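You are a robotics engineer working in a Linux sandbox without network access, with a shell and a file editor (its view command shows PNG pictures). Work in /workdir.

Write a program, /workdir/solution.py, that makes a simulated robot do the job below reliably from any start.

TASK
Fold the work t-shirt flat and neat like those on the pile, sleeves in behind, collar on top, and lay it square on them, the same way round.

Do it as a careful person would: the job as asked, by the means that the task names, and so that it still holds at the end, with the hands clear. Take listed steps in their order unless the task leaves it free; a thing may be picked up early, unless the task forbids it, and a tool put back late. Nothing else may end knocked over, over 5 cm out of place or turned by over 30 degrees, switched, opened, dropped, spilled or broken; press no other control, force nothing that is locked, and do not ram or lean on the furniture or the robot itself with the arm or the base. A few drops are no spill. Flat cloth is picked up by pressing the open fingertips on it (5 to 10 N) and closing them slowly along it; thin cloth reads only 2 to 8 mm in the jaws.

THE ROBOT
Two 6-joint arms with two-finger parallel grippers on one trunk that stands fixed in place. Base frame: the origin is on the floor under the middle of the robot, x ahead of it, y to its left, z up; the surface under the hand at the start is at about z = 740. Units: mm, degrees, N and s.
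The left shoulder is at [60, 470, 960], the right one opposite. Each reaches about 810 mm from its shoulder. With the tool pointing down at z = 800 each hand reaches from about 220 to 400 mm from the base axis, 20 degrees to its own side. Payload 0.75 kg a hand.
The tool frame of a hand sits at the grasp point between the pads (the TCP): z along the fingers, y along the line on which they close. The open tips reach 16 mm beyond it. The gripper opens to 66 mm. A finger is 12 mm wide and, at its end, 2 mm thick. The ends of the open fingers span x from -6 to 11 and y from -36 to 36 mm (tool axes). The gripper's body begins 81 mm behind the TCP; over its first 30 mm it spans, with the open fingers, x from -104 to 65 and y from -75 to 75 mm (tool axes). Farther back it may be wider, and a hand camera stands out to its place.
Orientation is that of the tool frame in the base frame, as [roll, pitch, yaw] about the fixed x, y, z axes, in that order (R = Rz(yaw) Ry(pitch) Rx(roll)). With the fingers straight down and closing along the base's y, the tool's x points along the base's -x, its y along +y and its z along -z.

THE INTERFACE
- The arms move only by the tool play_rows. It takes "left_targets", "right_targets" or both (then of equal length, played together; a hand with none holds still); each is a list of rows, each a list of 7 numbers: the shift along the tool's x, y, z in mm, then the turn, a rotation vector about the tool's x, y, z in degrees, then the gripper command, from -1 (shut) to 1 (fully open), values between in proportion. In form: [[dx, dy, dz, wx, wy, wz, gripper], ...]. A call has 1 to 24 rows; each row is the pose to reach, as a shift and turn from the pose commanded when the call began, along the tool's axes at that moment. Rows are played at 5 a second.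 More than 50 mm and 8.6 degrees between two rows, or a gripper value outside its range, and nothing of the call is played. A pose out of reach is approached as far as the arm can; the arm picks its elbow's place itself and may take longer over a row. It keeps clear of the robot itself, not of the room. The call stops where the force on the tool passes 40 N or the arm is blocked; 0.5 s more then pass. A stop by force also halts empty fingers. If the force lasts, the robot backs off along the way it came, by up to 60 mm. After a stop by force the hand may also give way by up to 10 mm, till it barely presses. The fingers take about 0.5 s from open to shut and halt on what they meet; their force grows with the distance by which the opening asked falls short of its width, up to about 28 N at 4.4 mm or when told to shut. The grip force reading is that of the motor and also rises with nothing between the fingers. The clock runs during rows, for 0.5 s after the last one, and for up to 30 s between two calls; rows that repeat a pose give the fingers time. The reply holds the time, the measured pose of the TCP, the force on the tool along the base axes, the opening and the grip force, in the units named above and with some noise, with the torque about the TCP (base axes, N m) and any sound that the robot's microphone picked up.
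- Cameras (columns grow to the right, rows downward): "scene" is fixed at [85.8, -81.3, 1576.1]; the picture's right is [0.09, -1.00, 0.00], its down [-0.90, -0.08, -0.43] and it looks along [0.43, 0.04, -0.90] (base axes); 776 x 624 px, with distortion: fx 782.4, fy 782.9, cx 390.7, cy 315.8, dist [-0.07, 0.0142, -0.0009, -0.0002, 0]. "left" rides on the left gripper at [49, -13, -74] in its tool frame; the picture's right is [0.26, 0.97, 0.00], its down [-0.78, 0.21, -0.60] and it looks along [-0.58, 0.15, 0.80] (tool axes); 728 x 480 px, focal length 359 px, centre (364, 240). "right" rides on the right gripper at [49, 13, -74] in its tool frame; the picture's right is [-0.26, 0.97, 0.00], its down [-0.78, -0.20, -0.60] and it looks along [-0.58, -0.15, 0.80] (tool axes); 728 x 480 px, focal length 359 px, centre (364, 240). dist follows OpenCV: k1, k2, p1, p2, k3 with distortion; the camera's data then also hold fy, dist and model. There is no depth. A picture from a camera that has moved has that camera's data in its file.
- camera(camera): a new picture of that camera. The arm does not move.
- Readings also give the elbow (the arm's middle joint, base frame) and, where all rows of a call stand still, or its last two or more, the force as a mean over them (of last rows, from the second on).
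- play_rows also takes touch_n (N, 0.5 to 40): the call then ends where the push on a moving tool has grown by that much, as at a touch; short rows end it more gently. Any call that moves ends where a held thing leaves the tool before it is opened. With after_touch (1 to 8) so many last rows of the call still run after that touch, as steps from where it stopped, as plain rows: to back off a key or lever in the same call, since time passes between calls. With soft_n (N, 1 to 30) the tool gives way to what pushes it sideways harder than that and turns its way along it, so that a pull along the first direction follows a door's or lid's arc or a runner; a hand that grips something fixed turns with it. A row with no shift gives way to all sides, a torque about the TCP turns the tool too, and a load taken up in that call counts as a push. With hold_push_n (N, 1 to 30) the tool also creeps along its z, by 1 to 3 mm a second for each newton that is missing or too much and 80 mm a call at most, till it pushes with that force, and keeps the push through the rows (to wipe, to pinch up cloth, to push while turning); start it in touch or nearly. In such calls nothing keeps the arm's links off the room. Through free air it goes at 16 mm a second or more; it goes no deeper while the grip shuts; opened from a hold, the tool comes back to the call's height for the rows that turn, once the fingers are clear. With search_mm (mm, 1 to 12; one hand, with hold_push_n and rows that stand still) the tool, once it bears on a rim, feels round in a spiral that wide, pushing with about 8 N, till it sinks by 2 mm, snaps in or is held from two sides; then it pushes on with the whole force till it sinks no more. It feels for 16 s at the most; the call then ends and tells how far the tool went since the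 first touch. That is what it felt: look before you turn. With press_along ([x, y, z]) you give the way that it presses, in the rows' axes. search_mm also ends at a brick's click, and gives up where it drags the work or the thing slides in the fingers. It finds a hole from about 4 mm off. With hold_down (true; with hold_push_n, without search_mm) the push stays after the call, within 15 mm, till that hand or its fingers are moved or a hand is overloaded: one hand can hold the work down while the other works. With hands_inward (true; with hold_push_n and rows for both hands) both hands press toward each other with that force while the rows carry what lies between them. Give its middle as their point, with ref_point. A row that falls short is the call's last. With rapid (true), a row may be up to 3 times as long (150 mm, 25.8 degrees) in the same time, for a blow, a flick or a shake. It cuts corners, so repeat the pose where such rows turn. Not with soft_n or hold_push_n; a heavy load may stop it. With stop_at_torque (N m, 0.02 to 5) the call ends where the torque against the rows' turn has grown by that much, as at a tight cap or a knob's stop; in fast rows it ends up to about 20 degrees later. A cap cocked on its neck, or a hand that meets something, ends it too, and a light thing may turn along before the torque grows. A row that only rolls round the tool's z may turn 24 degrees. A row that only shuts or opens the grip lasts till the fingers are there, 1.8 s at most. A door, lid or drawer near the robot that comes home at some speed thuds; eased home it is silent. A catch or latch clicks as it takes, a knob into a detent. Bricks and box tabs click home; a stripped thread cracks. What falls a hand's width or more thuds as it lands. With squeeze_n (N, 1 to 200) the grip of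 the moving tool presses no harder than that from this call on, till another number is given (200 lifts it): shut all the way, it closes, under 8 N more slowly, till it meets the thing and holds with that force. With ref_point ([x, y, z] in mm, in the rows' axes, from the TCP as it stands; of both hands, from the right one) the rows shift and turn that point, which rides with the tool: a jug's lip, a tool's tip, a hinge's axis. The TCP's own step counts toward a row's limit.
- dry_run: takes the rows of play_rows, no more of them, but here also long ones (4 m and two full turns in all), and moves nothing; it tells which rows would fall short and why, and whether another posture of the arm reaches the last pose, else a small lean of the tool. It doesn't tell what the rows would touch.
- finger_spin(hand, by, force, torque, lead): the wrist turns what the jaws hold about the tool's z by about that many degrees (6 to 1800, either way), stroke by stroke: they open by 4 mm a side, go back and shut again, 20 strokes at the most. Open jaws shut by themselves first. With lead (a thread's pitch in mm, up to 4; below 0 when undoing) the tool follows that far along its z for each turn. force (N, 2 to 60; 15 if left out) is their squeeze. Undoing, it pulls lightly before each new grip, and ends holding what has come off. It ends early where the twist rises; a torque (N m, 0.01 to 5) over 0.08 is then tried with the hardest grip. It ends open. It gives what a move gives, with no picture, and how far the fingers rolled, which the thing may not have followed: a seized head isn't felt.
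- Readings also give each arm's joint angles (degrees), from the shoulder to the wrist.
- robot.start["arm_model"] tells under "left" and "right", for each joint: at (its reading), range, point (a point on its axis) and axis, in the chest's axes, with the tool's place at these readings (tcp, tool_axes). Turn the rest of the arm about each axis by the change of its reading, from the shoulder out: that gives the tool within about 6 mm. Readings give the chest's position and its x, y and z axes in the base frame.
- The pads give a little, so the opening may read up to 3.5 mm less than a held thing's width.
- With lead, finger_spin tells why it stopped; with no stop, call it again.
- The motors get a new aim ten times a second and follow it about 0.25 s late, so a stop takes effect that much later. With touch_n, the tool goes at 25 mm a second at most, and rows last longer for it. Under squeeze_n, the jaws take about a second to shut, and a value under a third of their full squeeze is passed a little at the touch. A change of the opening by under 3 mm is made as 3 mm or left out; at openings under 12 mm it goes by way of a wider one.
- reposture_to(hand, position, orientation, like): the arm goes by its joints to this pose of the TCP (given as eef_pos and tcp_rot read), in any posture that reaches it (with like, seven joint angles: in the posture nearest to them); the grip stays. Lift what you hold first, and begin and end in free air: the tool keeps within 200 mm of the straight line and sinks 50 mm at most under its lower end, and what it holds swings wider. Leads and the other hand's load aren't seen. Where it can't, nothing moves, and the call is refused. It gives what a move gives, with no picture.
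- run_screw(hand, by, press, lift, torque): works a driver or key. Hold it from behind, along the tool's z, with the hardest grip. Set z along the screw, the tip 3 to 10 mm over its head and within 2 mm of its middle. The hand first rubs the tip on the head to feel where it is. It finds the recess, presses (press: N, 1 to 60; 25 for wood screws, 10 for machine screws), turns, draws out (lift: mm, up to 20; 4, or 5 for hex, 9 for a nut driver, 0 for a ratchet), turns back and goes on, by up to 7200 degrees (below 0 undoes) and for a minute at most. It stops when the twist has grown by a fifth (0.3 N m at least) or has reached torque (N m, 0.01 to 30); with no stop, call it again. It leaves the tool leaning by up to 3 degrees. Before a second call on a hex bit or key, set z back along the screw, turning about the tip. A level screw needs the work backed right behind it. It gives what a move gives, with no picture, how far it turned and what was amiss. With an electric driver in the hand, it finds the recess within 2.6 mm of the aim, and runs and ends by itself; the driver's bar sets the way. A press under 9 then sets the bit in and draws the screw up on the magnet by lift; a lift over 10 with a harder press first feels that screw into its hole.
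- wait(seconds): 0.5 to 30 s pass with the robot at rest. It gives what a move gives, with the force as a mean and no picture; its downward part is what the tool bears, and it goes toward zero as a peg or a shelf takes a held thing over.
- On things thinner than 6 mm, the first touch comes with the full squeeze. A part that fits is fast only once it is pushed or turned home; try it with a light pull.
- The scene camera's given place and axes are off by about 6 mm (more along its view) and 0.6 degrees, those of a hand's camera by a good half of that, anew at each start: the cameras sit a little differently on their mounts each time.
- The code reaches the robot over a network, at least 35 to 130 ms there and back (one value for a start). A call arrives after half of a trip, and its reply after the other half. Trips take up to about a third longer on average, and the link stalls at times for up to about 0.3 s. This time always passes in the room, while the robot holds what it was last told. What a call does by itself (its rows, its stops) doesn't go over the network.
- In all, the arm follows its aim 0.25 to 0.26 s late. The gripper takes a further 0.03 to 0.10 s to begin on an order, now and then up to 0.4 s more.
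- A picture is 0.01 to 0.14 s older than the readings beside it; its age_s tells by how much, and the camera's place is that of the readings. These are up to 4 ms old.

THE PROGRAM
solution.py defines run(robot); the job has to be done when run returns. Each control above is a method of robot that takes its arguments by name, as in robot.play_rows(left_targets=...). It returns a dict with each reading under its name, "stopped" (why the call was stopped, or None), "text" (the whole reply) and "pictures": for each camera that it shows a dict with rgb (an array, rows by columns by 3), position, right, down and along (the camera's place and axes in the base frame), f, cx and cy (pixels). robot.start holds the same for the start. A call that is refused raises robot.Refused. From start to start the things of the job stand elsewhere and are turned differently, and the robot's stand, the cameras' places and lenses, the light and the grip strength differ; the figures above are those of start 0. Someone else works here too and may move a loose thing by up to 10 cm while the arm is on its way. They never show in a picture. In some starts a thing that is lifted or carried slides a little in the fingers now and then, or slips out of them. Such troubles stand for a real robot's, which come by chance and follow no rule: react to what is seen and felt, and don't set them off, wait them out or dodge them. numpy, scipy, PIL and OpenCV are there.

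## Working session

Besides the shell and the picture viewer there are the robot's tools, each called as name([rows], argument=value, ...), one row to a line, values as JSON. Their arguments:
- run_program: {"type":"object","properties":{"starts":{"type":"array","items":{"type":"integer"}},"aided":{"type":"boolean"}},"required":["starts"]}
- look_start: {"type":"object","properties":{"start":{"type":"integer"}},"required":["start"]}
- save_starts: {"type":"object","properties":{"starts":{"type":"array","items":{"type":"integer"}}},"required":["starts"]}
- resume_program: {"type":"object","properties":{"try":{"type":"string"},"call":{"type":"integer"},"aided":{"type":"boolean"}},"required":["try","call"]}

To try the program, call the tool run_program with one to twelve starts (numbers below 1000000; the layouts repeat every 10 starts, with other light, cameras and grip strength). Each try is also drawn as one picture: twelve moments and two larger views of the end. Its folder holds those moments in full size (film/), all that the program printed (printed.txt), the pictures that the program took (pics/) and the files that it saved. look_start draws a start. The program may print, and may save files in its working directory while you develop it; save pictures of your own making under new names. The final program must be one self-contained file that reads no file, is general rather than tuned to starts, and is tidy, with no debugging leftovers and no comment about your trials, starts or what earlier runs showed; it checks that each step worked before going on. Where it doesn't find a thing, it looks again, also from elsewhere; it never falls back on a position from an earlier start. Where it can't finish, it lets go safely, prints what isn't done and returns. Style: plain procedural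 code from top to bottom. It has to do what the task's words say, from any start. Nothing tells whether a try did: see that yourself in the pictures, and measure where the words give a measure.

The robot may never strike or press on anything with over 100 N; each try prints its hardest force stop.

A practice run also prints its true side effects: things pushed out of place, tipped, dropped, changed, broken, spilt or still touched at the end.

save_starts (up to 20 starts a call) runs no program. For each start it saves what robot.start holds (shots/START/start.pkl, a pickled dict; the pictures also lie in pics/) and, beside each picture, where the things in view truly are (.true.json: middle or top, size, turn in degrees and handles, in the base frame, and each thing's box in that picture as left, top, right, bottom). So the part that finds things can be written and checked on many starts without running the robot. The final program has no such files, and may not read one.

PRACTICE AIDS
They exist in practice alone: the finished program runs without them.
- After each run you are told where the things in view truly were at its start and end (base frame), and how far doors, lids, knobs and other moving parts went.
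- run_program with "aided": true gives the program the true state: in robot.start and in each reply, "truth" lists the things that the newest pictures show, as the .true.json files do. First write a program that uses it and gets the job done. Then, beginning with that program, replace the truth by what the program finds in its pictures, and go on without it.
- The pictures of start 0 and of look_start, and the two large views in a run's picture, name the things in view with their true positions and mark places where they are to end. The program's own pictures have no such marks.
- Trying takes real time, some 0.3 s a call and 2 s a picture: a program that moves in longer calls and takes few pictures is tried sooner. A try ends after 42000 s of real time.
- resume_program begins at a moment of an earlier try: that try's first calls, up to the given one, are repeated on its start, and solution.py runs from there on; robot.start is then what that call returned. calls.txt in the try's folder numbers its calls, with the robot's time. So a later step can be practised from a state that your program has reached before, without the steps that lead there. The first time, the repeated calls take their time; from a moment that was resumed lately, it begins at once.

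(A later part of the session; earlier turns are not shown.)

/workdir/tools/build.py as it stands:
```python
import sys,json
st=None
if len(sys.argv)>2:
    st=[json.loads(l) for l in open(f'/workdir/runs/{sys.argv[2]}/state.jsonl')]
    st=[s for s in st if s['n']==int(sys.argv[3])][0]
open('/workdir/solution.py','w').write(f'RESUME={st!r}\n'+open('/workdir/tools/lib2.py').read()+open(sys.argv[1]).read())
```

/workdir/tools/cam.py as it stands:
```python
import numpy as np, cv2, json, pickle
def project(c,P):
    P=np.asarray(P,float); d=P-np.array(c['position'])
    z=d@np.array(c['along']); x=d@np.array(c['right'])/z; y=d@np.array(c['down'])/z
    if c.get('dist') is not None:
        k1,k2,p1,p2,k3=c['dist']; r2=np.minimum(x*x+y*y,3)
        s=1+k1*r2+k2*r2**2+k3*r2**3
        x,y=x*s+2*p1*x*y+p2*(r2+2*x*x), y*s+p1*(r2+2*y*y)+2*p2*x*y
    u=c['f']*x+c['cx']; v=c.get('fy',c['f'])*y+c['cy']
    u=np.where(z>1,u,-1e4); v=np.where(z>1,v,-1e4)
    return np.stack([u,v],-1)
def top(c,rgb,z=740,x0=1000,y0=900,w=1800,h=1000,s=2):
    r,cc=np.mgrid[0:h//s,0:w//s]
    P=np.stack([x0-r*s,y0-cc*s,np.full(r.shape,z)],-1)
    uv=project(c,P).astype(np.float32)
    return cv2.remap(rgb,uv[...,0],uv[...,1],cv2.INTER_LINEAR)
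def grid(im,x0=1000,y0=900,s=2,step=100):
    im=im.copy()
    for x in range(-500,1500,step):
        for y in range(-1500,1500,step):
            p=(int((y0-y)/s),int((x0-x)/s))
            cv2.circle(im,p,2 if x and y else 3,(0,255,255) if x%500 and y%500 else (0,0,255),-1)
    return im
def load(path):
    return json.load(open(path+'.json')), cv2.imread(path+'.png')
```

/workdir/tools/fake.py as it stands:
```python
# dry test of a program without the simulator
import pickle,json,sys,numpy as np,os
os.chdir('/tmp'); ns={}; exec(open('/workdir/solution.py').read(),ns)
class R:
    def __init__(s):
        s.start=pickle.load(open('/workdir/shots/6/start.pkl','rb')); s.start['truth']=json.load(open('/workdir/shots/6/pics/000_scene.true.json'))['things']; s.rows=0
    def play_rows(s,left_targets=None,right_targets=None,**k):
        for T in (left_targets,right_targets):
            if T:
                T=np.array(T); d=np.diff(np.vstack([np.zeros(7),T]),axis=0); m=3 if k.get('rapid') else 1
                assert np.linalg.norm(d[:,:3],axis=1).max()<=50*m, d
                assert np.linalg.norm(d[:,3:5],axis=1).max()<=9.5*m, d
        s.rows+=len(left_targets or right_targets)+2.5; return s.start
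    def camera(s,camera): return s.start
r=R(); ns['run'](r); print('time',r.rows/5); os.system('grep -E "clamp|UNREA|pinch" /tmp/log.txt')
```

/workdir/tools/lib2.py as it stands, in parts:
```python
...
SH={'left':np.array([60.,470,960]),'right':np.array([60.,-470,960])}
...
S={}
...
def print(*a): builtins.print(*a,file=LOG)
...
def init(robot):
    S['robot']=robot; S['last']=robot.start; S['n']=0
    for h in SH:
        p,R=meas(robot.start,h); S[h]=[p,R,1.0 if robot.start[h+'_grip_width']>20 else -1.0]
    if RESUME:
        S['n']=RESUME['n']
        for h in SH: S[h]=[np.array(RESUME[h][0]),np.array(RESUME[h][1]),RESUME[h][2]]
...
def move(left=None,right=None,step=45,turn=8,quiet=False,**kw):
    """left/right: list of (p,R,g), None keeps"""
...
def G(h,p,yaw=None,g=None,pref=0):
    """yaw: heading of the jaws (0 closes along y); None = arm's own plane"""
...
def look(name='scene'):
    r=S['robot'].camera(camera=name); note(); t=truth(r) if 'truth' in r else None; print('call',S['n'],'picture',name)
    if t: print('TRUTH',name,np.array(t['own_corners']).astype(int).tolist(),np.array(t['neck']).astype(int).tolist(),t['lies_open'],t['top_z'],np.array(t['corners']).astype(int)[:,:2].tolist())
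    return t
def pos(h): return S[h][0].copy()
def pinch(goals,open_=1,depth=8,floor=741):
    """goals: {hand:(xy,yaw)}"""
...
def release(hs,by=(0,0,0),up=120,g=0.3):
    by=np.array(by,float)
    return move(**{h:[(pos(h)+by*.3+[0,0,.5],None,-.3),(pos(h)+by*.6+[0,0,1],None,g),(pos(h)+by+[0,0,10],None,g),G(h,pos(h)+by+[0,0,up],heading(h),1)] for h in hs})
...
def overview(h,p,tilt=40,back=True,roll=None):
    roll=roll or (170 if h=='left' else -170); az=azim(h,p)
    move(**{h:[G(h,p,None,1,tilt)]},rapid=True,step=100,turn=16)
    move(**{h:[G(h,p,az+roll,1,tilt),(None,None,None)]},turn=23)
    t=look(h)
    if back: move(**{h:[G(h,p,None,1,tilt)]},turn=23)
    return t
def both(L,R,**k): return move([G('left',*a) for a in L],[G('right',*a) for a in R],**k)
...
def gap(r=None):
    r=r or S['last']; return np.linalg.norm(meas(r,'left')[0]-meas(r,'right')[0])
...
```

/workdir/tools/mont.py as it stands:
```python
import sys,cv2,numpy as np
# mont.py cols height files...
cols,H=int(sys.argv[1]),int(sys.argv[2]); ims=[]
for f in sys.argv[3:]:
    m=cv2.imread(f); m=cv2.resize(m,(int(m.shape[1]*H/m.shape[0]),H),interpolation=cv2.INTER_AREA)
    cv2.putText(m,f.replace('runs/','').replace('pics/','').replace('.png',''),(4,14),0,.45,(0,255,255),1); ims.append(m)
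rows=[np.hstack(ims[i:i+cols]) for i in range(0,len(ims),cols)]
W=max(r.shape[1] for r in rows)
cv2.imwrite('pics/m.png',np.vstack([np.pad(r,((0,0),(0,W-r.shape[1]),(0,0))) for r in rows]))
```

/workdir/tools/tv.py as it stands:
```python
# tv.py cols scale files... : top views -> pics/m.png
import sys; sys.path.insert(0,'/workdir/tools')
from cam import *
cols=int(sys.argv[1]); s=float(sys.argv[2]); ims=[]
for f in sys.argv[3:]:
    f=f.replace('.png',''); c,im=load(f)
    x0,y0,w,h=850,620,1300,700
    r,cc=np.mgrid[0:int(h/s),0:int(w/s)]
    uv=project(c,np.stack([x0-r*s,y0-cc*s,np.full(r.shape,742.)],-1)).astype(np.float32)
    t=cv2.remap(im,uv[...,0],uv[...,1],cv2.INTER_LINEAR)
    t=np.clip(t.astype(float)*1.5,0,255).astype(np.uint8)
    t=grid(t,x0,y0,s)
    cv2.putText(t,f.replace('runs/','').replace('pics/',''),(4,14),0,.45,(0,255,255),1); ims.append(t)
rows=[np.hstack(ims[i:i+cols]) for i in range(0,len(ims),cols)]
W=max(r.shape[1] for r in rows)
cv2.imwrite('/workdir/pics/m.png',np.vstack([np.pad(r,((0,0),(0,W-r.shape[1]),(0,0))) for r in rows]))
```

View /workdir/pics/m.png

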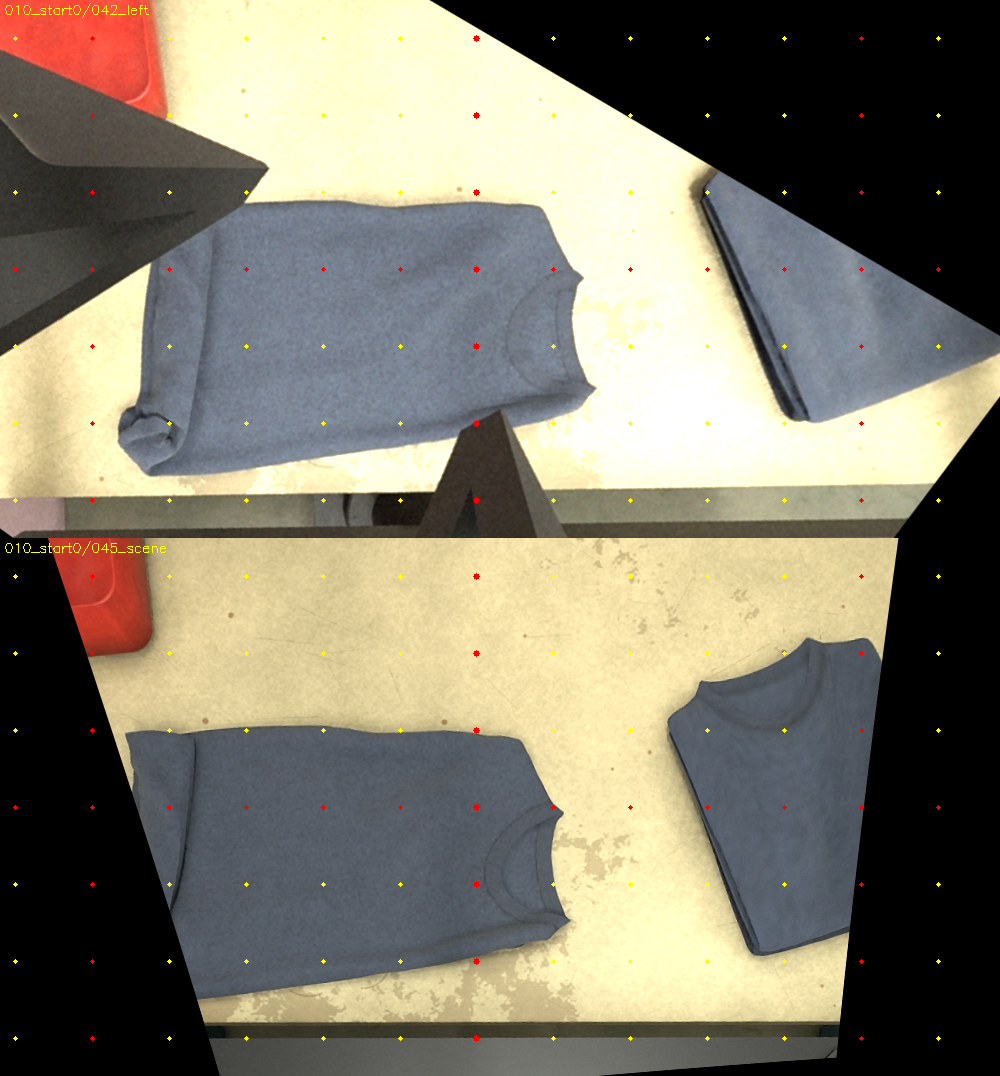

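```bash
cd /workdir
cat > exp.py <<'E'
def run(robot):
    init(robot)
    release(['left'])
    pinch({'right':((451,-22),168),'left':((255,172),-81)},open_=.3)
    a=pos('right'); b=pos('left')
    both([(b+[0,0,150],-81),([380,190,1100],-70),([480,195,1400],-30,None,60),([560,195,1400],-30,None,60),([420,195,1270],-30,None,40),([240,195,1120],-30)],
         [(a+[0,0,150],168),([450,-70,1100],100),([480,-85,1400],30,None,60),([560,-85,1400],30,None,60),([420,-85,1270],30,None,40),([240,-85,1120],30)])
    look()
    move([(None,None,1),G('left',[300,300,1200],None,1,20)])
    overview('left',[380,280,1320],back=False)
    look()
E
python3 tools/build.py exp.py 008_start0 13; python3 tools/fake.py
```

```text
pinch right [451 -22] yaw 168 lean -3
pinch left [255 172] yaw -81 lean 0
time 23.2
```

resume_program(try="008_start0", call=13, aided=true)

```text
start 0: the program ran to its end; ended at 81 s after 11 calls; force stops 0; side effects: ts tee is still touched; picture: runs/011_start0/film.png
truly, at the start (base frame, mm): work t-shirt middle [479.0, -78.0, 782.0], its own corners (two of the hem, then the upper outer ends) [[448.0, -24.0, 742.0], [388.0, -80.0, 741.0], [519.0, -139.0, 741.0], [373.0, 32.0, 741.0]], the middle of its top edge [506.0, -73.0, 748.0], 13% lying open; folded work shirt middle [501.0, -427.0, 769.0], turned -69.0 degrees
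truly, at the end (base frame, mm): work t-shirt middle [304.0, -21.0, 824.0], its own corners (two of the hem, then the upper outer ends) [[560.0, -124.0, 742.0], [490.0, 169.0, 743.0], [156.0, -3.0, 620.0], [183.0, -75.0, 932.0]], the middle of its top edge [280.0, -29.0, 971.0], 35% lying open
```

```bash
cd /workdir; cut -c1-180 runs/011_start0/log.txt; ls runs/011_start0/pics runs/011_start0/film;  python3 tools/mont.py 3 420 $(ls runs/011_start0/film/*.png | tail -6 | head -3) $(ls runs/011_start0/pics/*.png | tail -3)
```

```text
#14 t56.1 l cmd [600. 510. 980.] err [ -2.4  -5.7 -14.8] rot [-1.5  1.8 -0.5] F [-3.9, -0.5, -2.5] w 65.9 0.1 j [-4, 42, 0, 43, 1, 96, -65] 
pinch right [451 -22] yaw 168 lean -3
pinch left [255 172] yaw -81 lean 0
#15 t61.5 l cmd [255. 172. 760.] err [ 2.  -4.3  3.4] rot [-1.  -0.6  0.2] F [1.3, -1.1, 1.3] w 41.7 0.0 j [57, 25, 0, 119, 0, 35, -24] 
#15 t61.5 r cmd [450. -22. 760.] err [4.8 1.9 6.4] rot [ 0.3 -0.2  0.1] F [0.4, 0.0, 0.8] w 42.6 0.1 j [50, 66, 0, 35, -3, 77, -118] 
#16 t66.0 l cmd [255. 172. 749.] err [ 6.7 -5.6  9.4] rot [-1.5 -1.2  0.1] F [0.3, 2.4, 10.0] w 3.4 27.0 j [56, 26, 0, 119, 0, 33, -24] 
#16 t66.0 r cmd [450. -22. 749.] err [ 4.6  5.1 10. ] rot [ 1.  -1.   0.2] F [5.1, 5.9, 8.4] w 3.2 20.5 j [50, 66, 0, 36, -3, 74, -118] 
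#17 t71.6 l cmd [ 472.  195. 1375.] err [-2.9  4.6 -2.9] rot [-0.1  0.8 -0.4] F [-6.1, 4.2, -7.6] w 3.4 26.5 j [32, 5, 0, 43, 4, 67, -2] 
#17 t71.6 r cmd [ 478.  -84. 1375.] err [ 1.3 -1.2 -1. ] rot [-0.7  0.4  0.2] F [-2.3, -2.0, -3.0] w 3.2 20.2 j [41, 14, 0, 39, 6, 48, 2] 
#18 t75.6 l cmd [ 240.  195. 1120.] err [ 1.6 -1.7  2.3] rot [-0.6 -0.1 -0.3] F [2.1, -4.4, 1.7] w 3.4 26.6 j [56, -5, 0, 84, 0, 101, 26] 
#18 t75.6 r cmd [ 240.  -85. 1120.] err [1.2 1.9 5.9] rot [ 0.8 -0.9  0.6] F [-0.2, 2.2, 0.9] w 3.2 20.7 j [65, 16, 0, 56, 0, 107, 34] 
call 19 picture scene
TRUTH scene [[559, -117, 742], [529, 182, 742], [192, 167, 918], [151, -58, 945]] [282, 69, 1114] 0.4 1138.0 [[572, -108], [587, 223], [160, 220], [182, -121]]
#20 t77.8 l cmd [ 300.  300. 1200.] err [-0.9  3.9 -3.9] rot [-0.2  0.8 -0.1] F [0.9, -1.9, 1.4] w 65.9 0.2 j [34, -20, 0, 86, 1, 95, -1] 
#21 t78.7 l cmd [ 380.  280. 1320.] err [-3.3  5.2 -0.1] rot [-0.3  0.5 -0.5] F [-3.7, 0.6, -5.9] w 65.9 0.0 j [29, -7, 0, 53, 2, 94, -1] 
#22 t81.1 l cmd [ 380.  280. 1320.] err [ 1.3  3.8 -0.5] rot [-0.4  0.2 -0.3] F [1.2, -0.9, 2.2] w 65.9 0.1 j [29, -6, 0, 52, 1, 94, 169] 
call 23 picture left
TRUTH left [[560, -124, 742], [490, 169, 743], [156, -3, 620], [183, -75, 932]] [280, -29, 971] 0.35 1122.0 [[576, -117], [528, 224], [154, -3], [199, -141]]
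call 24 picture scene
TRUTH scene [[560, -124, 742], [490, 169, 743], [156, -3, 620], [183, -75, 932]] [280, -29, 971] 0.35 1122.0 [[576, -117], [528, 224], [154, -3], [199, -141]]
runs/011_start0/film:
00_54s.png
01_54s.png
02_54s.png
03_61s.png
04_72s.png
05_72s.png
06_76s.png
07_76s.png
08_81s.png
09_81s.png
10_81s.png
11_81s.png

runs/011_start0/pics:
021_scene.json
021_scene.png
029_scene.json
029_scene.png
034_left.json
034_left.png
035_scene.json
035_scene.png
```

View /workdir/pics/m.png

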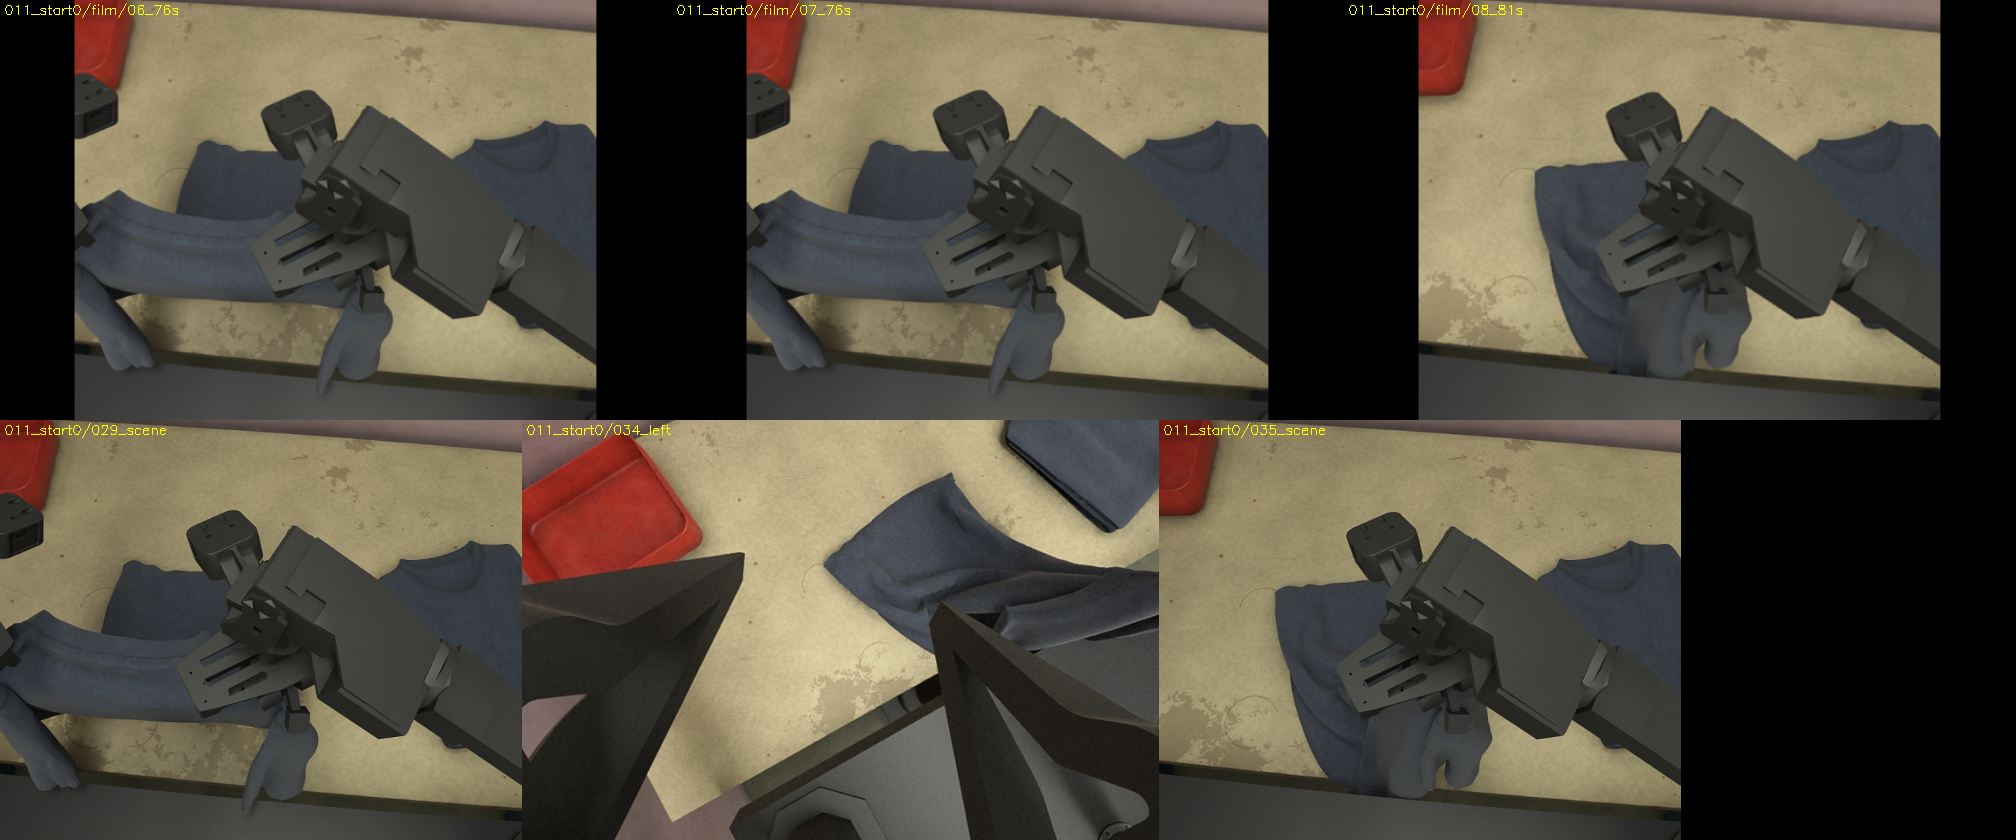

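```bash
cd /workdir; python3 - <<'E'
import cv2,numpy as np
a=cv2.imread('runs/011_start0/pics/034_left.png')[40:300,320:680]; a=cv2.resize(a,None,fx=2.4,fy=2.4,interpolation=cv2.INTER_CUBIC)
b=cv2.imread('runs/011_start0/film/04_72s.png'); b=cv2.resize(b,(int(b.shape[1]*624/b.shape[0]),624))
cv2.imwrite('pics/m.png',np.clip(np.hstack([a,b])*1.7,0,255))
E
```

```text
[ WARN:0@0.144] global loadsave.cpp:1063 imwrite_ Unsupported depth image for selected encoder is fallbacked to CV_8U.
```

View /workdir/pics/m.png

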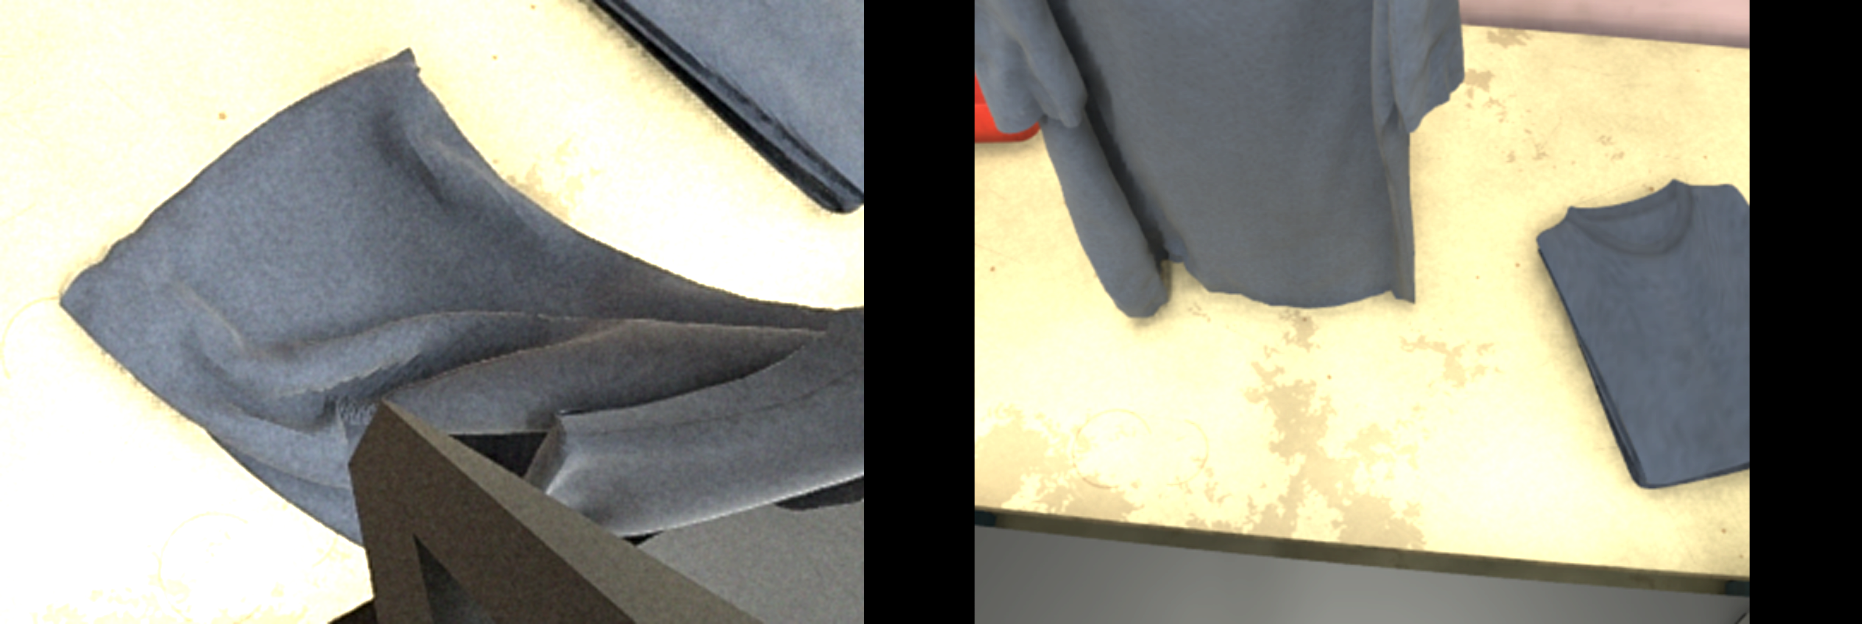

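```bash
cd /workdir
cat > exp.py <<'E'
def run(robot):
    init(robot)
    release(['left'])
    pinch({'right':((515,-35),168),'left':((245,240),-81)},open_=.1)
    a=pos('right'); b=pos('left')
    both([(b+[0,0,150],-81),([380,270,1100],-90),([480,310,1380],-90,None,60),([560,310,1370],-90,None,60)],
         [(a+[0,0,150],168),([450,-80,1100],120),([480,-85,1380],90,None,60),([560,-85,1370],90,None,60)])
    look()
    both([([440,310,1270],-90,None,40),([300,310,1150],-90)],[([440,-85,1270],90,None,40),([300,-85,1150],90)])
    look()
    both([([330,100,1100],-90),([330,100,1100],-90,1),([300,300,1200],None,1,20)],[(pos('right'),90)]*3)
    overview('left',[380,280,1320],back=False)
E
python3 tools/build.py exp.py 008_start0 13; python3 tools/fake.py
```

```text
pinch right [515 -35] yaw 168 lean -24
pinch left [245 240] yaw -81 lean 0
time 23.8
```

resume_program(try="008_start0", call=13, aided=true)

```text
start 0: the program crashed; ended at 62 s after 3 calls; force stops 0; side effects: ts tee is still touched; picture: runs/012_start0/film.png
truly, at the start (base frame, mm): work t-shirt middle [479.0, -78.0, 782.0], its own corners (two of the hem, then the upper outer ends) [[448.0, -24.0, 742.0], [388.0, -80.0, 741.0], [519.0, -139.0, 741.0], [373.0, 32.0, 741.0]], the middle of its top edge [506.0, -73.0, 748.0], 13% lying open; folded work shirt middle [501.0, -427.0, 769.0], turned -69.0 degrees
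truly, at the end (base frame, mm): work t-shirt middle [481.0, 278.0, 747.0], its own corners (two of the hem, then the upper outer ends) [[372.0, 354.0, 742.0], [590.0, 549.0, 758.0], [235.0, 382.0, 741.0], [677.0, -36.0, 751.0]], the middle of its top edge [316.0, 49.0, 742.0], 63% lying open; folded work shirt middle [501.0, -427.0, 769.0], turned -69.0 degrees; folded work shirt middle [505.0, -438.0, 749.0], turned -71.0 degrees
Traceback (most recent call last):
  File "solution.py", line 156, in run
    pinch({'right':((515,-35),168),'left':((245,240),-81)},open_=.1)
    ~~~~~^^^^^^^^^^^^^^^^^^^^^^^^^^^^^^^^^^^^^^^^^^^^^^^^^^^^^^^^^^^
  File "solution.py", line 125, in pinch
    return move(**way)
  File "solution.py", line 66, in move
    note(); print('STOP',r['stopped'],extra); raise Exception('stopped')
                                              ^^^^^^^^^^^^^^^^^^^^^^^^^^
Exception: stopped
```

```bash
cd /workdir; cut -c1-180 runs/012_start0/log.txt | tail -18;  python3 tools/mont.py 3 520 $(ls runs/012_start0/pics/*.png | tail -3)
```

```text
#14 t56.1 l cmd [600. 510. 980.] err [ -2.4  -5.7 -14.8] rot [-1.5  1.8 -0.5] F [-3.9, -0.5, -2.5] w 65.9 0.1 j [-4, 42, 0, 43, 1, 96, -65] 
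pinch right [515 -35] yaw 168 lean -24
pinch left [245 240] yaw -81 lean 0
#15 t61.5 l cmd [245. 240. 777.] err [ 2.3 -4.5  2.7] rot [-1.3 -0.6  0.2] F [1.4, -1.0, 1.2] w 35.8 0.0 j [51, 15, 0, 133, 1, 31, -30] 
#15 t61.5 r cmd [509. -34. 776.] err [0.7 1.3 2.6] rot [-0.3  0.6  0.2] F [-4.2, -5.3, 0.8] w 37.7 0.1 j [51, 65, 0, 39, -23, 67, -110] 
#16 t62.5 l cmd [245. 240. 749.] err [ 2.6 -4.7 14.6] rot [-1.3 -0.6  0.2] F [0.9, -0.9, 1.6] w 35.8 0.1 j [51, 18, 0, 133, 1, 28, -30] 
#16 t62.5 r cmd [509. -34. 748.] err [ 3.5  3.3 10.3] rot [ 0.3 -0.3  0.4] F [-6.7, -6.7, 8.4] w 37.4 0.0 j [51, 67, 0, 39, -24, 64, -109] 
TEXT ["left hand out of reach, approached as far as the arm can: row 2 (row 2: the arm would meet the robot's body; short by 11.0 mm and 0.0 degrees)"]
STOP None ["left hand out of reach, approached as far as the arm can: row 2 (row 2: the arm would meet the robot's body; short by 11.0 mm and 0.0 degrees)"]
```

View /workdir/pics/m.png

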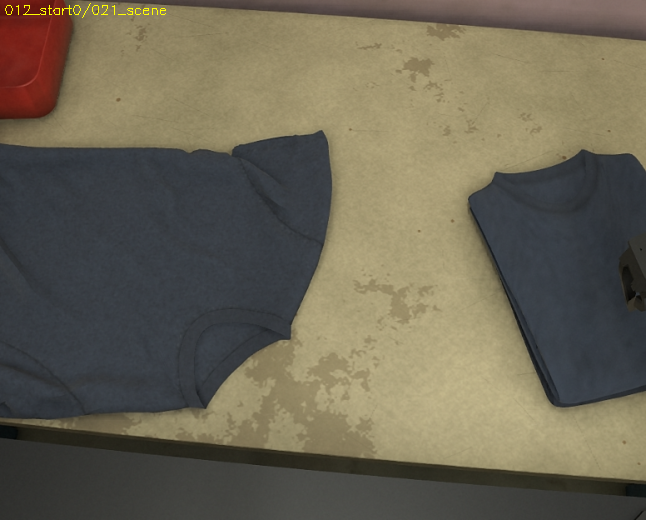

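```bash
cd /workdir
sed -i 's/(245,240),-81/(256,240),-81/' exp.py; python3 tools/build.py exp.py 008_start0 13
```

```text
(no output)
```

resume_program(try="008_start0", call=13, aided=true)

```text
start 0: the program ran to its end; ended at 86 s after 11 calls; force stops 0; side effects: ts tee is still touched; picture: runs/013_start0/film.png
truly, at the start (base frame, mm): work t-shirt middle [479.0, -78.0, 782.0], its own corners (two of the hem, then the upper outer ends) [[448.0, -24.0, 742.0], [388.0, -80.0, 741.0], [519.0, -139.0, 741.0], [373.0, 32.0, 741.0]], the middle of its top edge [506.0, -73.0, 748.0], 13% lying open; folded work shirt middle [501.0, -427.0, 769.0], turned -69.0 degrees
truly, at the end (base frame, mm): work t-shirt middle [357.0, 50.0, 842.0], its own corners (two of the hem, then the upper outer ends) [[641.0, -26.0, 742.0], [446.0, 366.0, 755.0], [310.0, 102.0, 761.0], [229.0, -117.0, 1011.0]], the middle of its top edge [301.0, 16.0, 975.0], 40% lying open
```

```bash
cd /workdir; cut -c1-180 runs/013_start0/log.txt | tail -18;  python3 tools/mont.py 3 520 $(ls runs/013_start0/pics/*.png | tail -3)
```

```text
#15 t61.5 l cmd [256. 240. 777.] err [ 2.2 -4.3  2.1] rot [-1.  -0.5  0.1] F [1.4, -0.9, 1.1] w 35.8 0.0 j [50, 16, 0, 131, 1, 32, -32] 
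#15 t61.5 r cmd [509. -34. 776.] err [-0.5  0.8  1. ] rot [-0.4  0.8  0.2] F [-6.8, -8.5, 0.7] w 37.7 0.1 j [51, 65, 0, 40, -23, 67, -110] 
#16 t70.2 l cmd [256. 240. 749.] err [ 4.7 -6.5  9.2] rot [-1.8 -1.   0. ] F [-1.3, 2.9, 18.9] w 7.0 6.5 j [50, 20, 0, 131, 1, 27, -32] 
#16 t70.2 r cmd [509. -34. 748.] err [3.  5.3 9.7] rot [ 0.6 -0.8  0.1] F [3.4, 5.3, 8.5] w 2.4 21.7 j [51, 67, 0, 39, -24, 63, -108] 
#17 t75.1 l cmd [ 560.  310. 1370.] err [-1.9  3.4 -6.5] rot [-1.   1.6 -0.3] F [-7.6, 2.1, -8.2] w 6.2 3.9 j [17, 10, 0, 38, 2, 65, -72] 
#17 t75.1 r cmd [ 560.  -85. 1370.] err [-1.   2.1 -6.8] rot [-0.5  1.7  0.3] F [-6.7, -4.1, -6.5] w 2.2 21.2 j [38, 25, 0, 33, 0, 34, -52] 
call 18 picture scene
TRUTH scene [[583, -24, 768], [620, 317, 793], [571, 285, 1221], [621, -102, 1229]] [520, 121, 1301] 0.12 1374.0 [[630, -96], [618, 397], [592, 388], [554, -79]]
#19 t78.3 l cmd [ 300.  310. 1150.] err [ 2.2  1.7 -0.6] rot [-0.8  0.1  0.1] F [2.3, -1.3, 0.7] w 3.9 28.2 j [33, -11, 0, 85, 1, 106, -57] 
#19 t78.3 r cmd [ 300.  -85. 1150.] err [-0.2  0.1  4.3] rot [ 0.5 -0.8  0.4] F [-0.7, 0.5, 0.1] w 2.2 21.4 j [58, 26, 0, 34, 0, 117, -32] 
call 20 picture scene
TRUTH scene [[602, -19, 742], [524, 371, 753], [281, 298, 1003], [245, -148, 1013]] [247, 123, 1098] 0.42 1158.0 [[602, -19], [524, 383], [266, 385], [244, -155]]
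#21 t82.2 l cmd [ 300.  300. 1200.] err [-1.2  1.3  0.8] rot [-0.6 -0.1 -0.8] F [2.3, -2.2, 4.5] w 65.7 0.2 j [34, -20, 0, 86, 1, 94, -1] 
#21 t82.2 r cmd [ 300.  -85. 1150.] err [-0.4 -0.1  4. ] rot [ 0.3 -0.7  0.4] F [-0.6, -0.8, -0.3] w 2.2 21.2 j [58, 26, 0, 34, 0, 117, -32] 
#22 t83.4 l cmd [ 380.  280. 1320.] err [-1.6  4.7  0.9] rot [-0.4  0.4 -0.5] F [-3.7, 0.7, -5.7] w 65.7 0.0 j [29, -6, 0, 52, 2, 95, -1] 
#23 t85.8 l cmd [ 380.  280. 1320.] err [ 1.9  3.7 -2. ] rot [-0.5  0.4 -0.3] F [2.9, -2.0, 5.1] w 65.7 0.1 j [29, -6, 0, 53, 2, 94, 169] 
call 24 picture left
TRUTH left [[641, -26, 742], [446, 366, 755], [310, 102, 761], [229, -117, 1011]] [301, 16, 975] 0.4 1155.0 [[641, -26], [441, 376], [277, 288], [237, -136]]
```

View /workdir/pics/m.png

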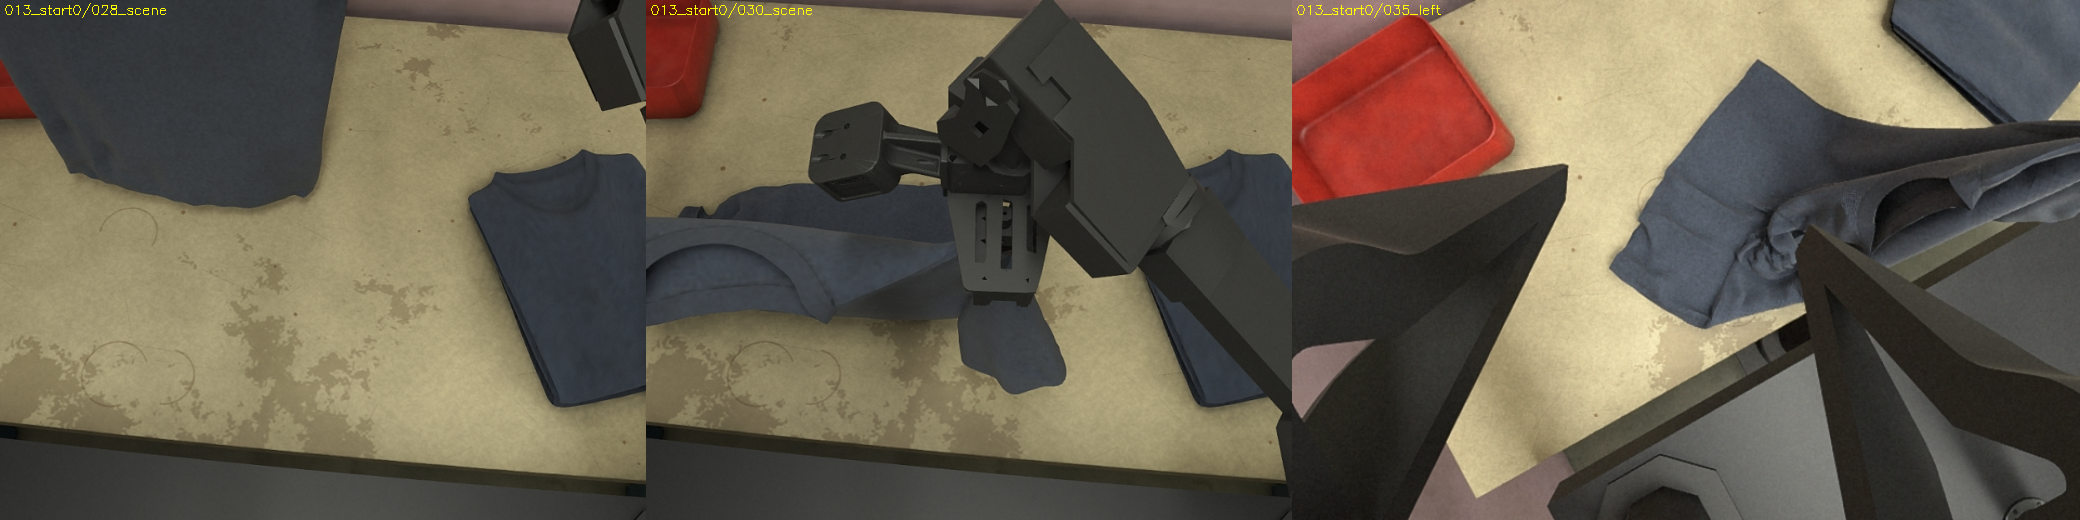

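```bash
cd /workdir
cat >> tools/lib2.py <<'E'
def ulay(xf,s,yl,yr,Ll,Lr,yawl,yawr,flap=190,over=5,lead=45):
    """s=+1: held edge ends on the far side"""
    def P(y,L,yaw):
        return [([xf+s*170,y,758+L+flap],yaw,None,10),([xf-s*lead,y,758+L+15],yaw),([xf,y,758+L],yaw),([xf+s*(L+over),y,768],yaw)]
    return both(P(yl,Ll,yawl),P(yr,Lr,yawr))
E
cat > exp.py <<'E'
def run(robot):
    init(robot)
    move([G('left',[380,280,1320],None,1,40)],turn=23)
    pinch({'left':((598,52),-45)},open_=.1)
    b=pos('left')
    both([(b+[0,0,150],-45),([500,300,1100],0),([430,460,1240],20,None,20)],[(pos('right'),90),([380,-80,1250],90),([430,-80,1290],90,None,30)])
    look()
    ulay(270,1,460,-80,275,320,20,90)
    release(['left','right'])
    move(None,[G('right',[350,-450,1000])])
    overview('left',[380,230,1320])
    move([G('left',[300,560,1100])]); look()
E
python3 tools/build.py exp.py 013_start0 24; python3 tools/fake.py
```

```text
pinch left [598  52] yaw -45 lean 30
time 29.7
```

resume_program(try="013_start0", call=24, aided=true)

```text
start 0: the program ran to its end; ended at 118 s after 14 calls; force stops 0; side effects: none; picture: runs/014_start0/film.png
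truly, at the start (base frame, mm): work t-shirt middle [479.0, -78.0, 782.0], its own corners (two of the hem, then the upper outer ends) [[448.0, -24.0, 742.0], [388.0, -80.0, 741.0], [519.0, -139.0, 741.0], [373.0, 32.0, 741.0]], the middle of its top edge [506.0, -73.0, 748.0], 13% lying open; folded work shirt middle [501.0, -427.0, 769.0], turned -69.0 degrees
truly, at the end (base frame, mm): work t-shirt middle [409.0, 125.0, 752.0], its own corners (two of the hem, then the upper outer ends) [[469.0, 463.0, 742.0], [388.0, 410.0, 742.0], [411.0, -15.0, 744.0], [446.0, -82.0, 741.0]], the middle of its top edge [420.0, -117.0, 742.0], 43% lying open; folded work shirt middle [501.0, -427.0, 769.0], turned -69.0 degrees; folded work shirt middle [505.0, -438.0, 749.0], turned -71.0 degrees
```

```bash
cd /workdir; cut -c1-180 runs/014_start0/log.txt | grep -v "#3[4-9]";  python3 tools/tv.py 1 1.5 $(ls runs/014_start0/pics/*.png | tail -3)
```

```text
#25 t88.0 l cmd [ 380.  280. 1320.] err [ 0.6  4.4 -0.9] rot [-1.   0.5  0.4] F [3.1, -1.1, 5.2] w 65.7 0.1 j [29, -6, 0, 53, 2, 94, 0] 
pinch left [598  52] yaw -45 lean 30
#26 t94.4 l cmd [592.  58. 747.] err [ 4.3 -8.2 16.6] rot [-1.6 -1.   0. ] F [-1.3, 1.5, 8.7] w 2.2 24.4 j [37, 64, 0, 46, 8, 39, -13] 
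#27 t95.1 l cmd [592.  58. 747.] err [ 4.3 -8.2 16.3] rot [-1.6 -1.   0. ] F [-1.6, 1.3, 7.0] w 2.2 24.2 j [37, 64, 0, 46, 8, 39, -13] 
#28 t99.1 l cmd [ 430.  460. 1240.] err [ -0.1   2.  -10.5] rot [-1.1  1.2  0.1] F [2.3, -1.7, 0.0] w 2.2 24.2 j [0, -2, 0, 60, 2, 103, 21] 
#28 t99.1 r cmd [ 430.  -80. 1290.] err [  0.7   6.  -10.1] rot [-0.8  1.4  0.2] F [4.2, 5.5, 4.4] w 2.2 21.3 j [47, 18, 0, 36, 0, 76, -43] 
call 29 picture scene
TRUTH scene [[433, 465, 1140], [453, 424, 844], [403, -13, 751], [443, -67, 1116]] [432, -82, 1101] 0.17 1285.0 [[448, 464], [418, 468], [390, -81], [453, -111]]
#30 t103.9 l cmd [550. 460. 768.] err [-5.6 -5.3 -4.2] rot [-1.4  0.6 -0.1] F [-7.0, -0.2, 0.8] w 2.2 23.9 j [1, 42, 0, 84, 2, 54, 20] 
#30 t103.9 r cmd [595. -80. 768.] err [-7.1  0.7 -0.9] rot [-0.2  0.8 -0.1] F [-8.5, -6.1, 2.4] w 2.2 21.3 j [36, 64, 0, 42, 0, 53, -54] 
#31 t106.3 l cmd [550. 460. 888.] err [ -4.5  -4.6 -17.8] rot [-1.4  2.1 -0.3] F [0.0, -0.3, -2.3] w 65.9 0.1 j [1, 33, 0, 78, 2, 71, 20] 
#31 t106.3 r cmd [595. -80. 888.] err [ -3.1   1.7 -21.5] rot [-0.9  1.9  0. ] F [0.7, 0.6, -3.0] w 65.9 0.0 j [36, 58, 0, 35, 0, 65, -54] 
#32 t109.2 r cmd [ 350. -450. 1000.] err [2.9 2.2 2.5] rot [0.8 0.3 0.8] F [2.8, -0.2, 0.9] w 65.9 0.1 j [4, -11, 0, 113, 1, 78, -1] 
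#33 t111.0 l cmd [ 380.  230. 1320.] err [-2.8  4.1  3.8] rot [-0.6  0.6  0.3] F [-3.7, 2.7, -5.9] w 65.9 0.0 j [36, 0, 0, 44, 1, 96, 0] 
call 35 picture left
TRUTH left [[469, 463, 742], [388, 410, 742], [411, -15, 744], [446, -82, 741]] [420, -117, 742] 0.43 792.0 [[585, -87], [548, 469], [310, 464], [304, -151]]
call 38 picture scene
TRUTH scene [[469, 463, 742], [388, 410, 742], [411, -15, 744], [446, -82, 741]] [420, -117, 742] 0.43 792.0 [[585, -87], [548, 469], [310, 464], [304, -151]]
```

View /workdir/pics/m.png

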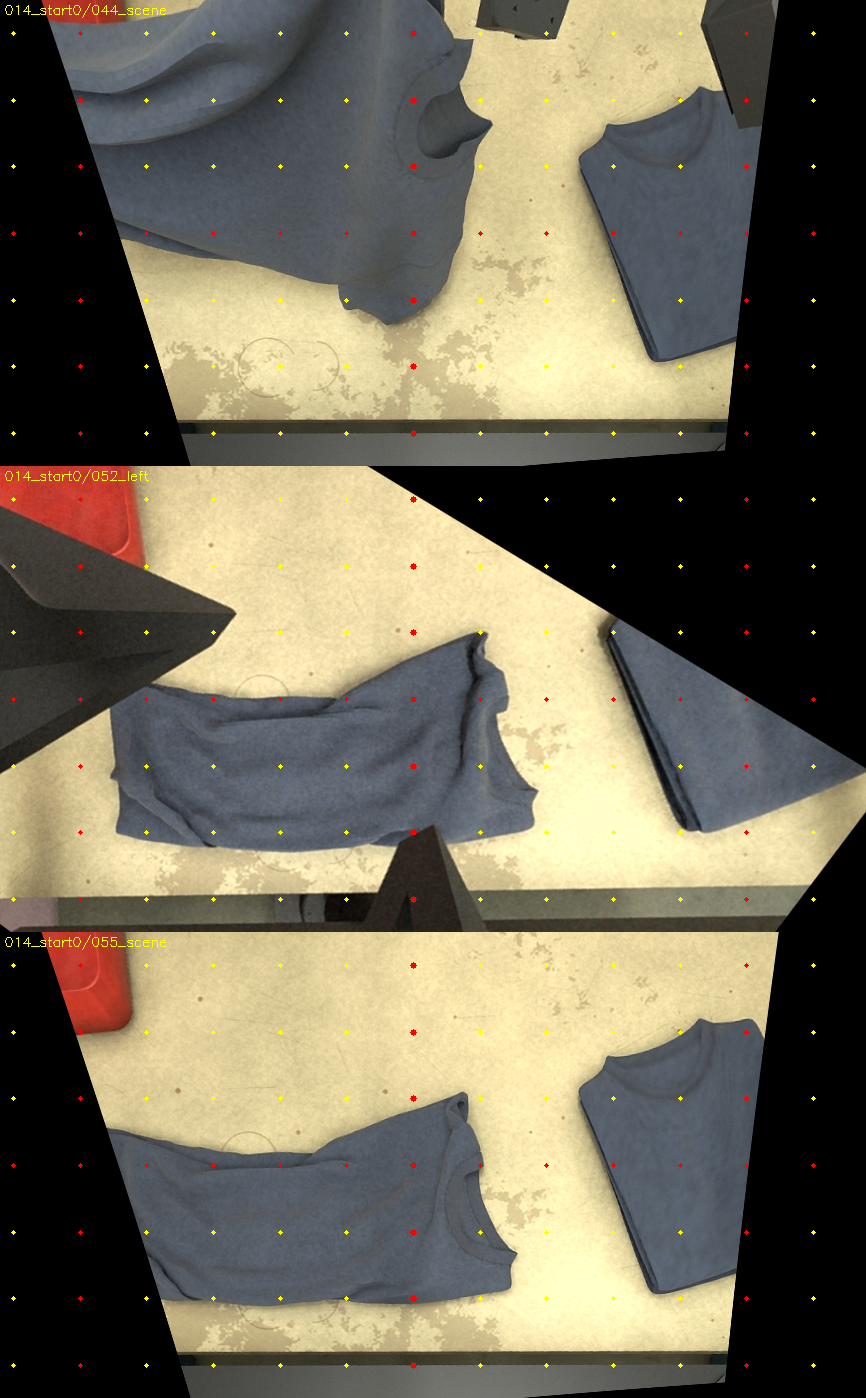

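```bash
cd /workdir
cat > exp.py <<'E'
def run(robot):
    init(robot)
    for i in range(7):
        move([(pos('left')+[0,15,0],None,None)])
        print('gap',round(np.linalg.norm(pos('left')-pos('right'))),round(gap(),1),S['last']['right_eef_pos'],S['last']['right_ft_force'])
        if i%2==0: look()
E
python3 tools/build.py exp.py 014_start0 29
```

```text
(no output)
```

resume_program(try="014_start0", call=29, aided=true)

```text
start 0: the program ran to its end; ended at 105 s after 11 calls; force stops 0; side effects: ts tee is still touched; picture: runs/015_start0/film.png
truly, at the start (base frame, mm): work t-shirt middle [479.0, -78.0, 782.0], its own corners (two of the hem, then the upper outer ends) [[448.0, -24.0, 742.0], [388.0, -80.0, 741.0], [519.0, -139.0, 741.0], [373.0, 32.0, 741.0]], the middle of its top edge [506.0, -73.0, 748.0], 13% lying open; folded work shirt middle [501.0, -427.0, 769.0], turned -69.0 degrees
truly, at the end (base frame, mm): work t-shirt middle [427.0, 184.0, 1034.0], its own corners (two of the hem, then the upper outer ends) [[438.0, 547.0, 1146.0], [447.0, 476.0, 854.0], [396.0, 49.0, 753.0], [468.0, -17.0, 1130.0]], the middle of its top edge [394.0, -73.0, 1097.0], 15% lying open
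```

```bash
cd /workdir; cut -c1-150 runs/015_start0/log.txt;  python3 tools/mont.py 4 360 $(ls runs/015_start0/pics/*.png | tail -4)
```

```text
#30 t100.0 l cmd [ 430.  475. 1240.] err [ -0.3   1.7 -10.1] rot [-1.2  1.2 -0.1] F [-1.5, -1.1, -3.8] w 2.2 23.9 j [-2, -2, 0, 60, 2, 103, 19] 
gap 557 553.3 [430.6, -74.3, 1279.9] [4.5, 5.1, 3.4]
call 31 picture scene
TRUTH scene [[434, 478, 1140], [445, 428, 845], [392, -12, 752], [433, -65, 1116]] [409, -87, 1100] 0.16 1285.0 [[448, 478], [417, 482], [379, -78], [
#32 t100.8 l cmd [ 430.  490. 1240.] err [-1.4  2.9 -9.5] rot [-1.2  1.1 -0.1] F [-1.9, -1.4, -5.2] w 2.2 24.7 j [-6, -2, 0, 60, 4, 103, 16] 
gap 572 569.4 [430.6, -74.3, 1279.9] [4.3, 4.3, 3.3]
#33 t101.6 l cmd [ 430.  505. 1240.] err [-2.8  3.4 -6. ] rot [-1.3  0.6 -0.1] F [-4.7, -1.1, -6.9] w 2.2 24.0 j [-8, -2, 0, 59, 5, 104, 14] 
gap 587 584.5 [430.6, -74.3, 1279.9] [3.4, 4.2, 3.1]
call 34 picture scene
TRUTH scene [[432, 506, 1144], [445, 450, 850], [393, 10, 753], [447, -54, 1116]] [405, -82, 1098] 0.17 1285.0 [[446, 508], [414, 513], [408, -114], [
#35 t102.4 l cmd [ 430.  520. 1240.] err [-1.2  3.3 -6.5] rot [-1.4  0.7 -0.1] F [-5.0, -2.6, -7.0] w 2.2 24.2 j [-11, -1, 0, 58, 6, 104, 11] 
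gap 602 599.4 [430.7, -74.3, 1279.9] [2.8, 4.8, 2.2]
#36 t103.2 l cmd [ 430.  535. 1240.] err [-1.1  2.4 -6. ] rot [-1.4  0.6 -0.2] F [-4.2, -3.0, -5.7] w 2.2 23.5 j [-14, 0, 0, 57, 7, 104, 9] 
gap 617 613.4 [430.7, -74.3, 1280.0] [3.3, 5.3, 2.5]
call 37 picture scene
TRUTH scene [[436, 530, 1144], [448, 463, 852], [394, 29, 753], [461, -34, 1122]] [401, -78, 1098] 0.16 1285.0 [[443, 539], [415, 542], [400, -109], [
#38 t104.0 l cmd [ 430.  550. 1240.] err [-0.9  1.3 -8. ] rot [-1.6  0.6 -0.4] F [-5.1, -3.1, -7.3] w 2.2 23.6 j [-16, 1, 0, 57, 8, 104, 6] 
gap 632 627.3 [430.6, -74.2, 1280.1] [2.8, 5.5, 2.7]
#39 t104.7 l cmd [ 430.  565. 1240.] err [-0.7 -0.5 -7.5] rot [-1.7  0.6 -0.7] F [-4.6, -3.8, -5.6] w 2.2 24.2 j [-19, 2, 0, 56, 9, 105, 4] 
gap 647 639.8 [430.1, -73.5, 1280.2] [3.4, 5.8, 3.2]
call 40 picture scene
TRUTH scene [[438, 547, 1146], [446, 476, 854], [396, 49, 753], [468, -17, 1130]] [394, -73, 1097] 0.15 1285.0 [[444, 565], [415, 568], [388, -100], [
```

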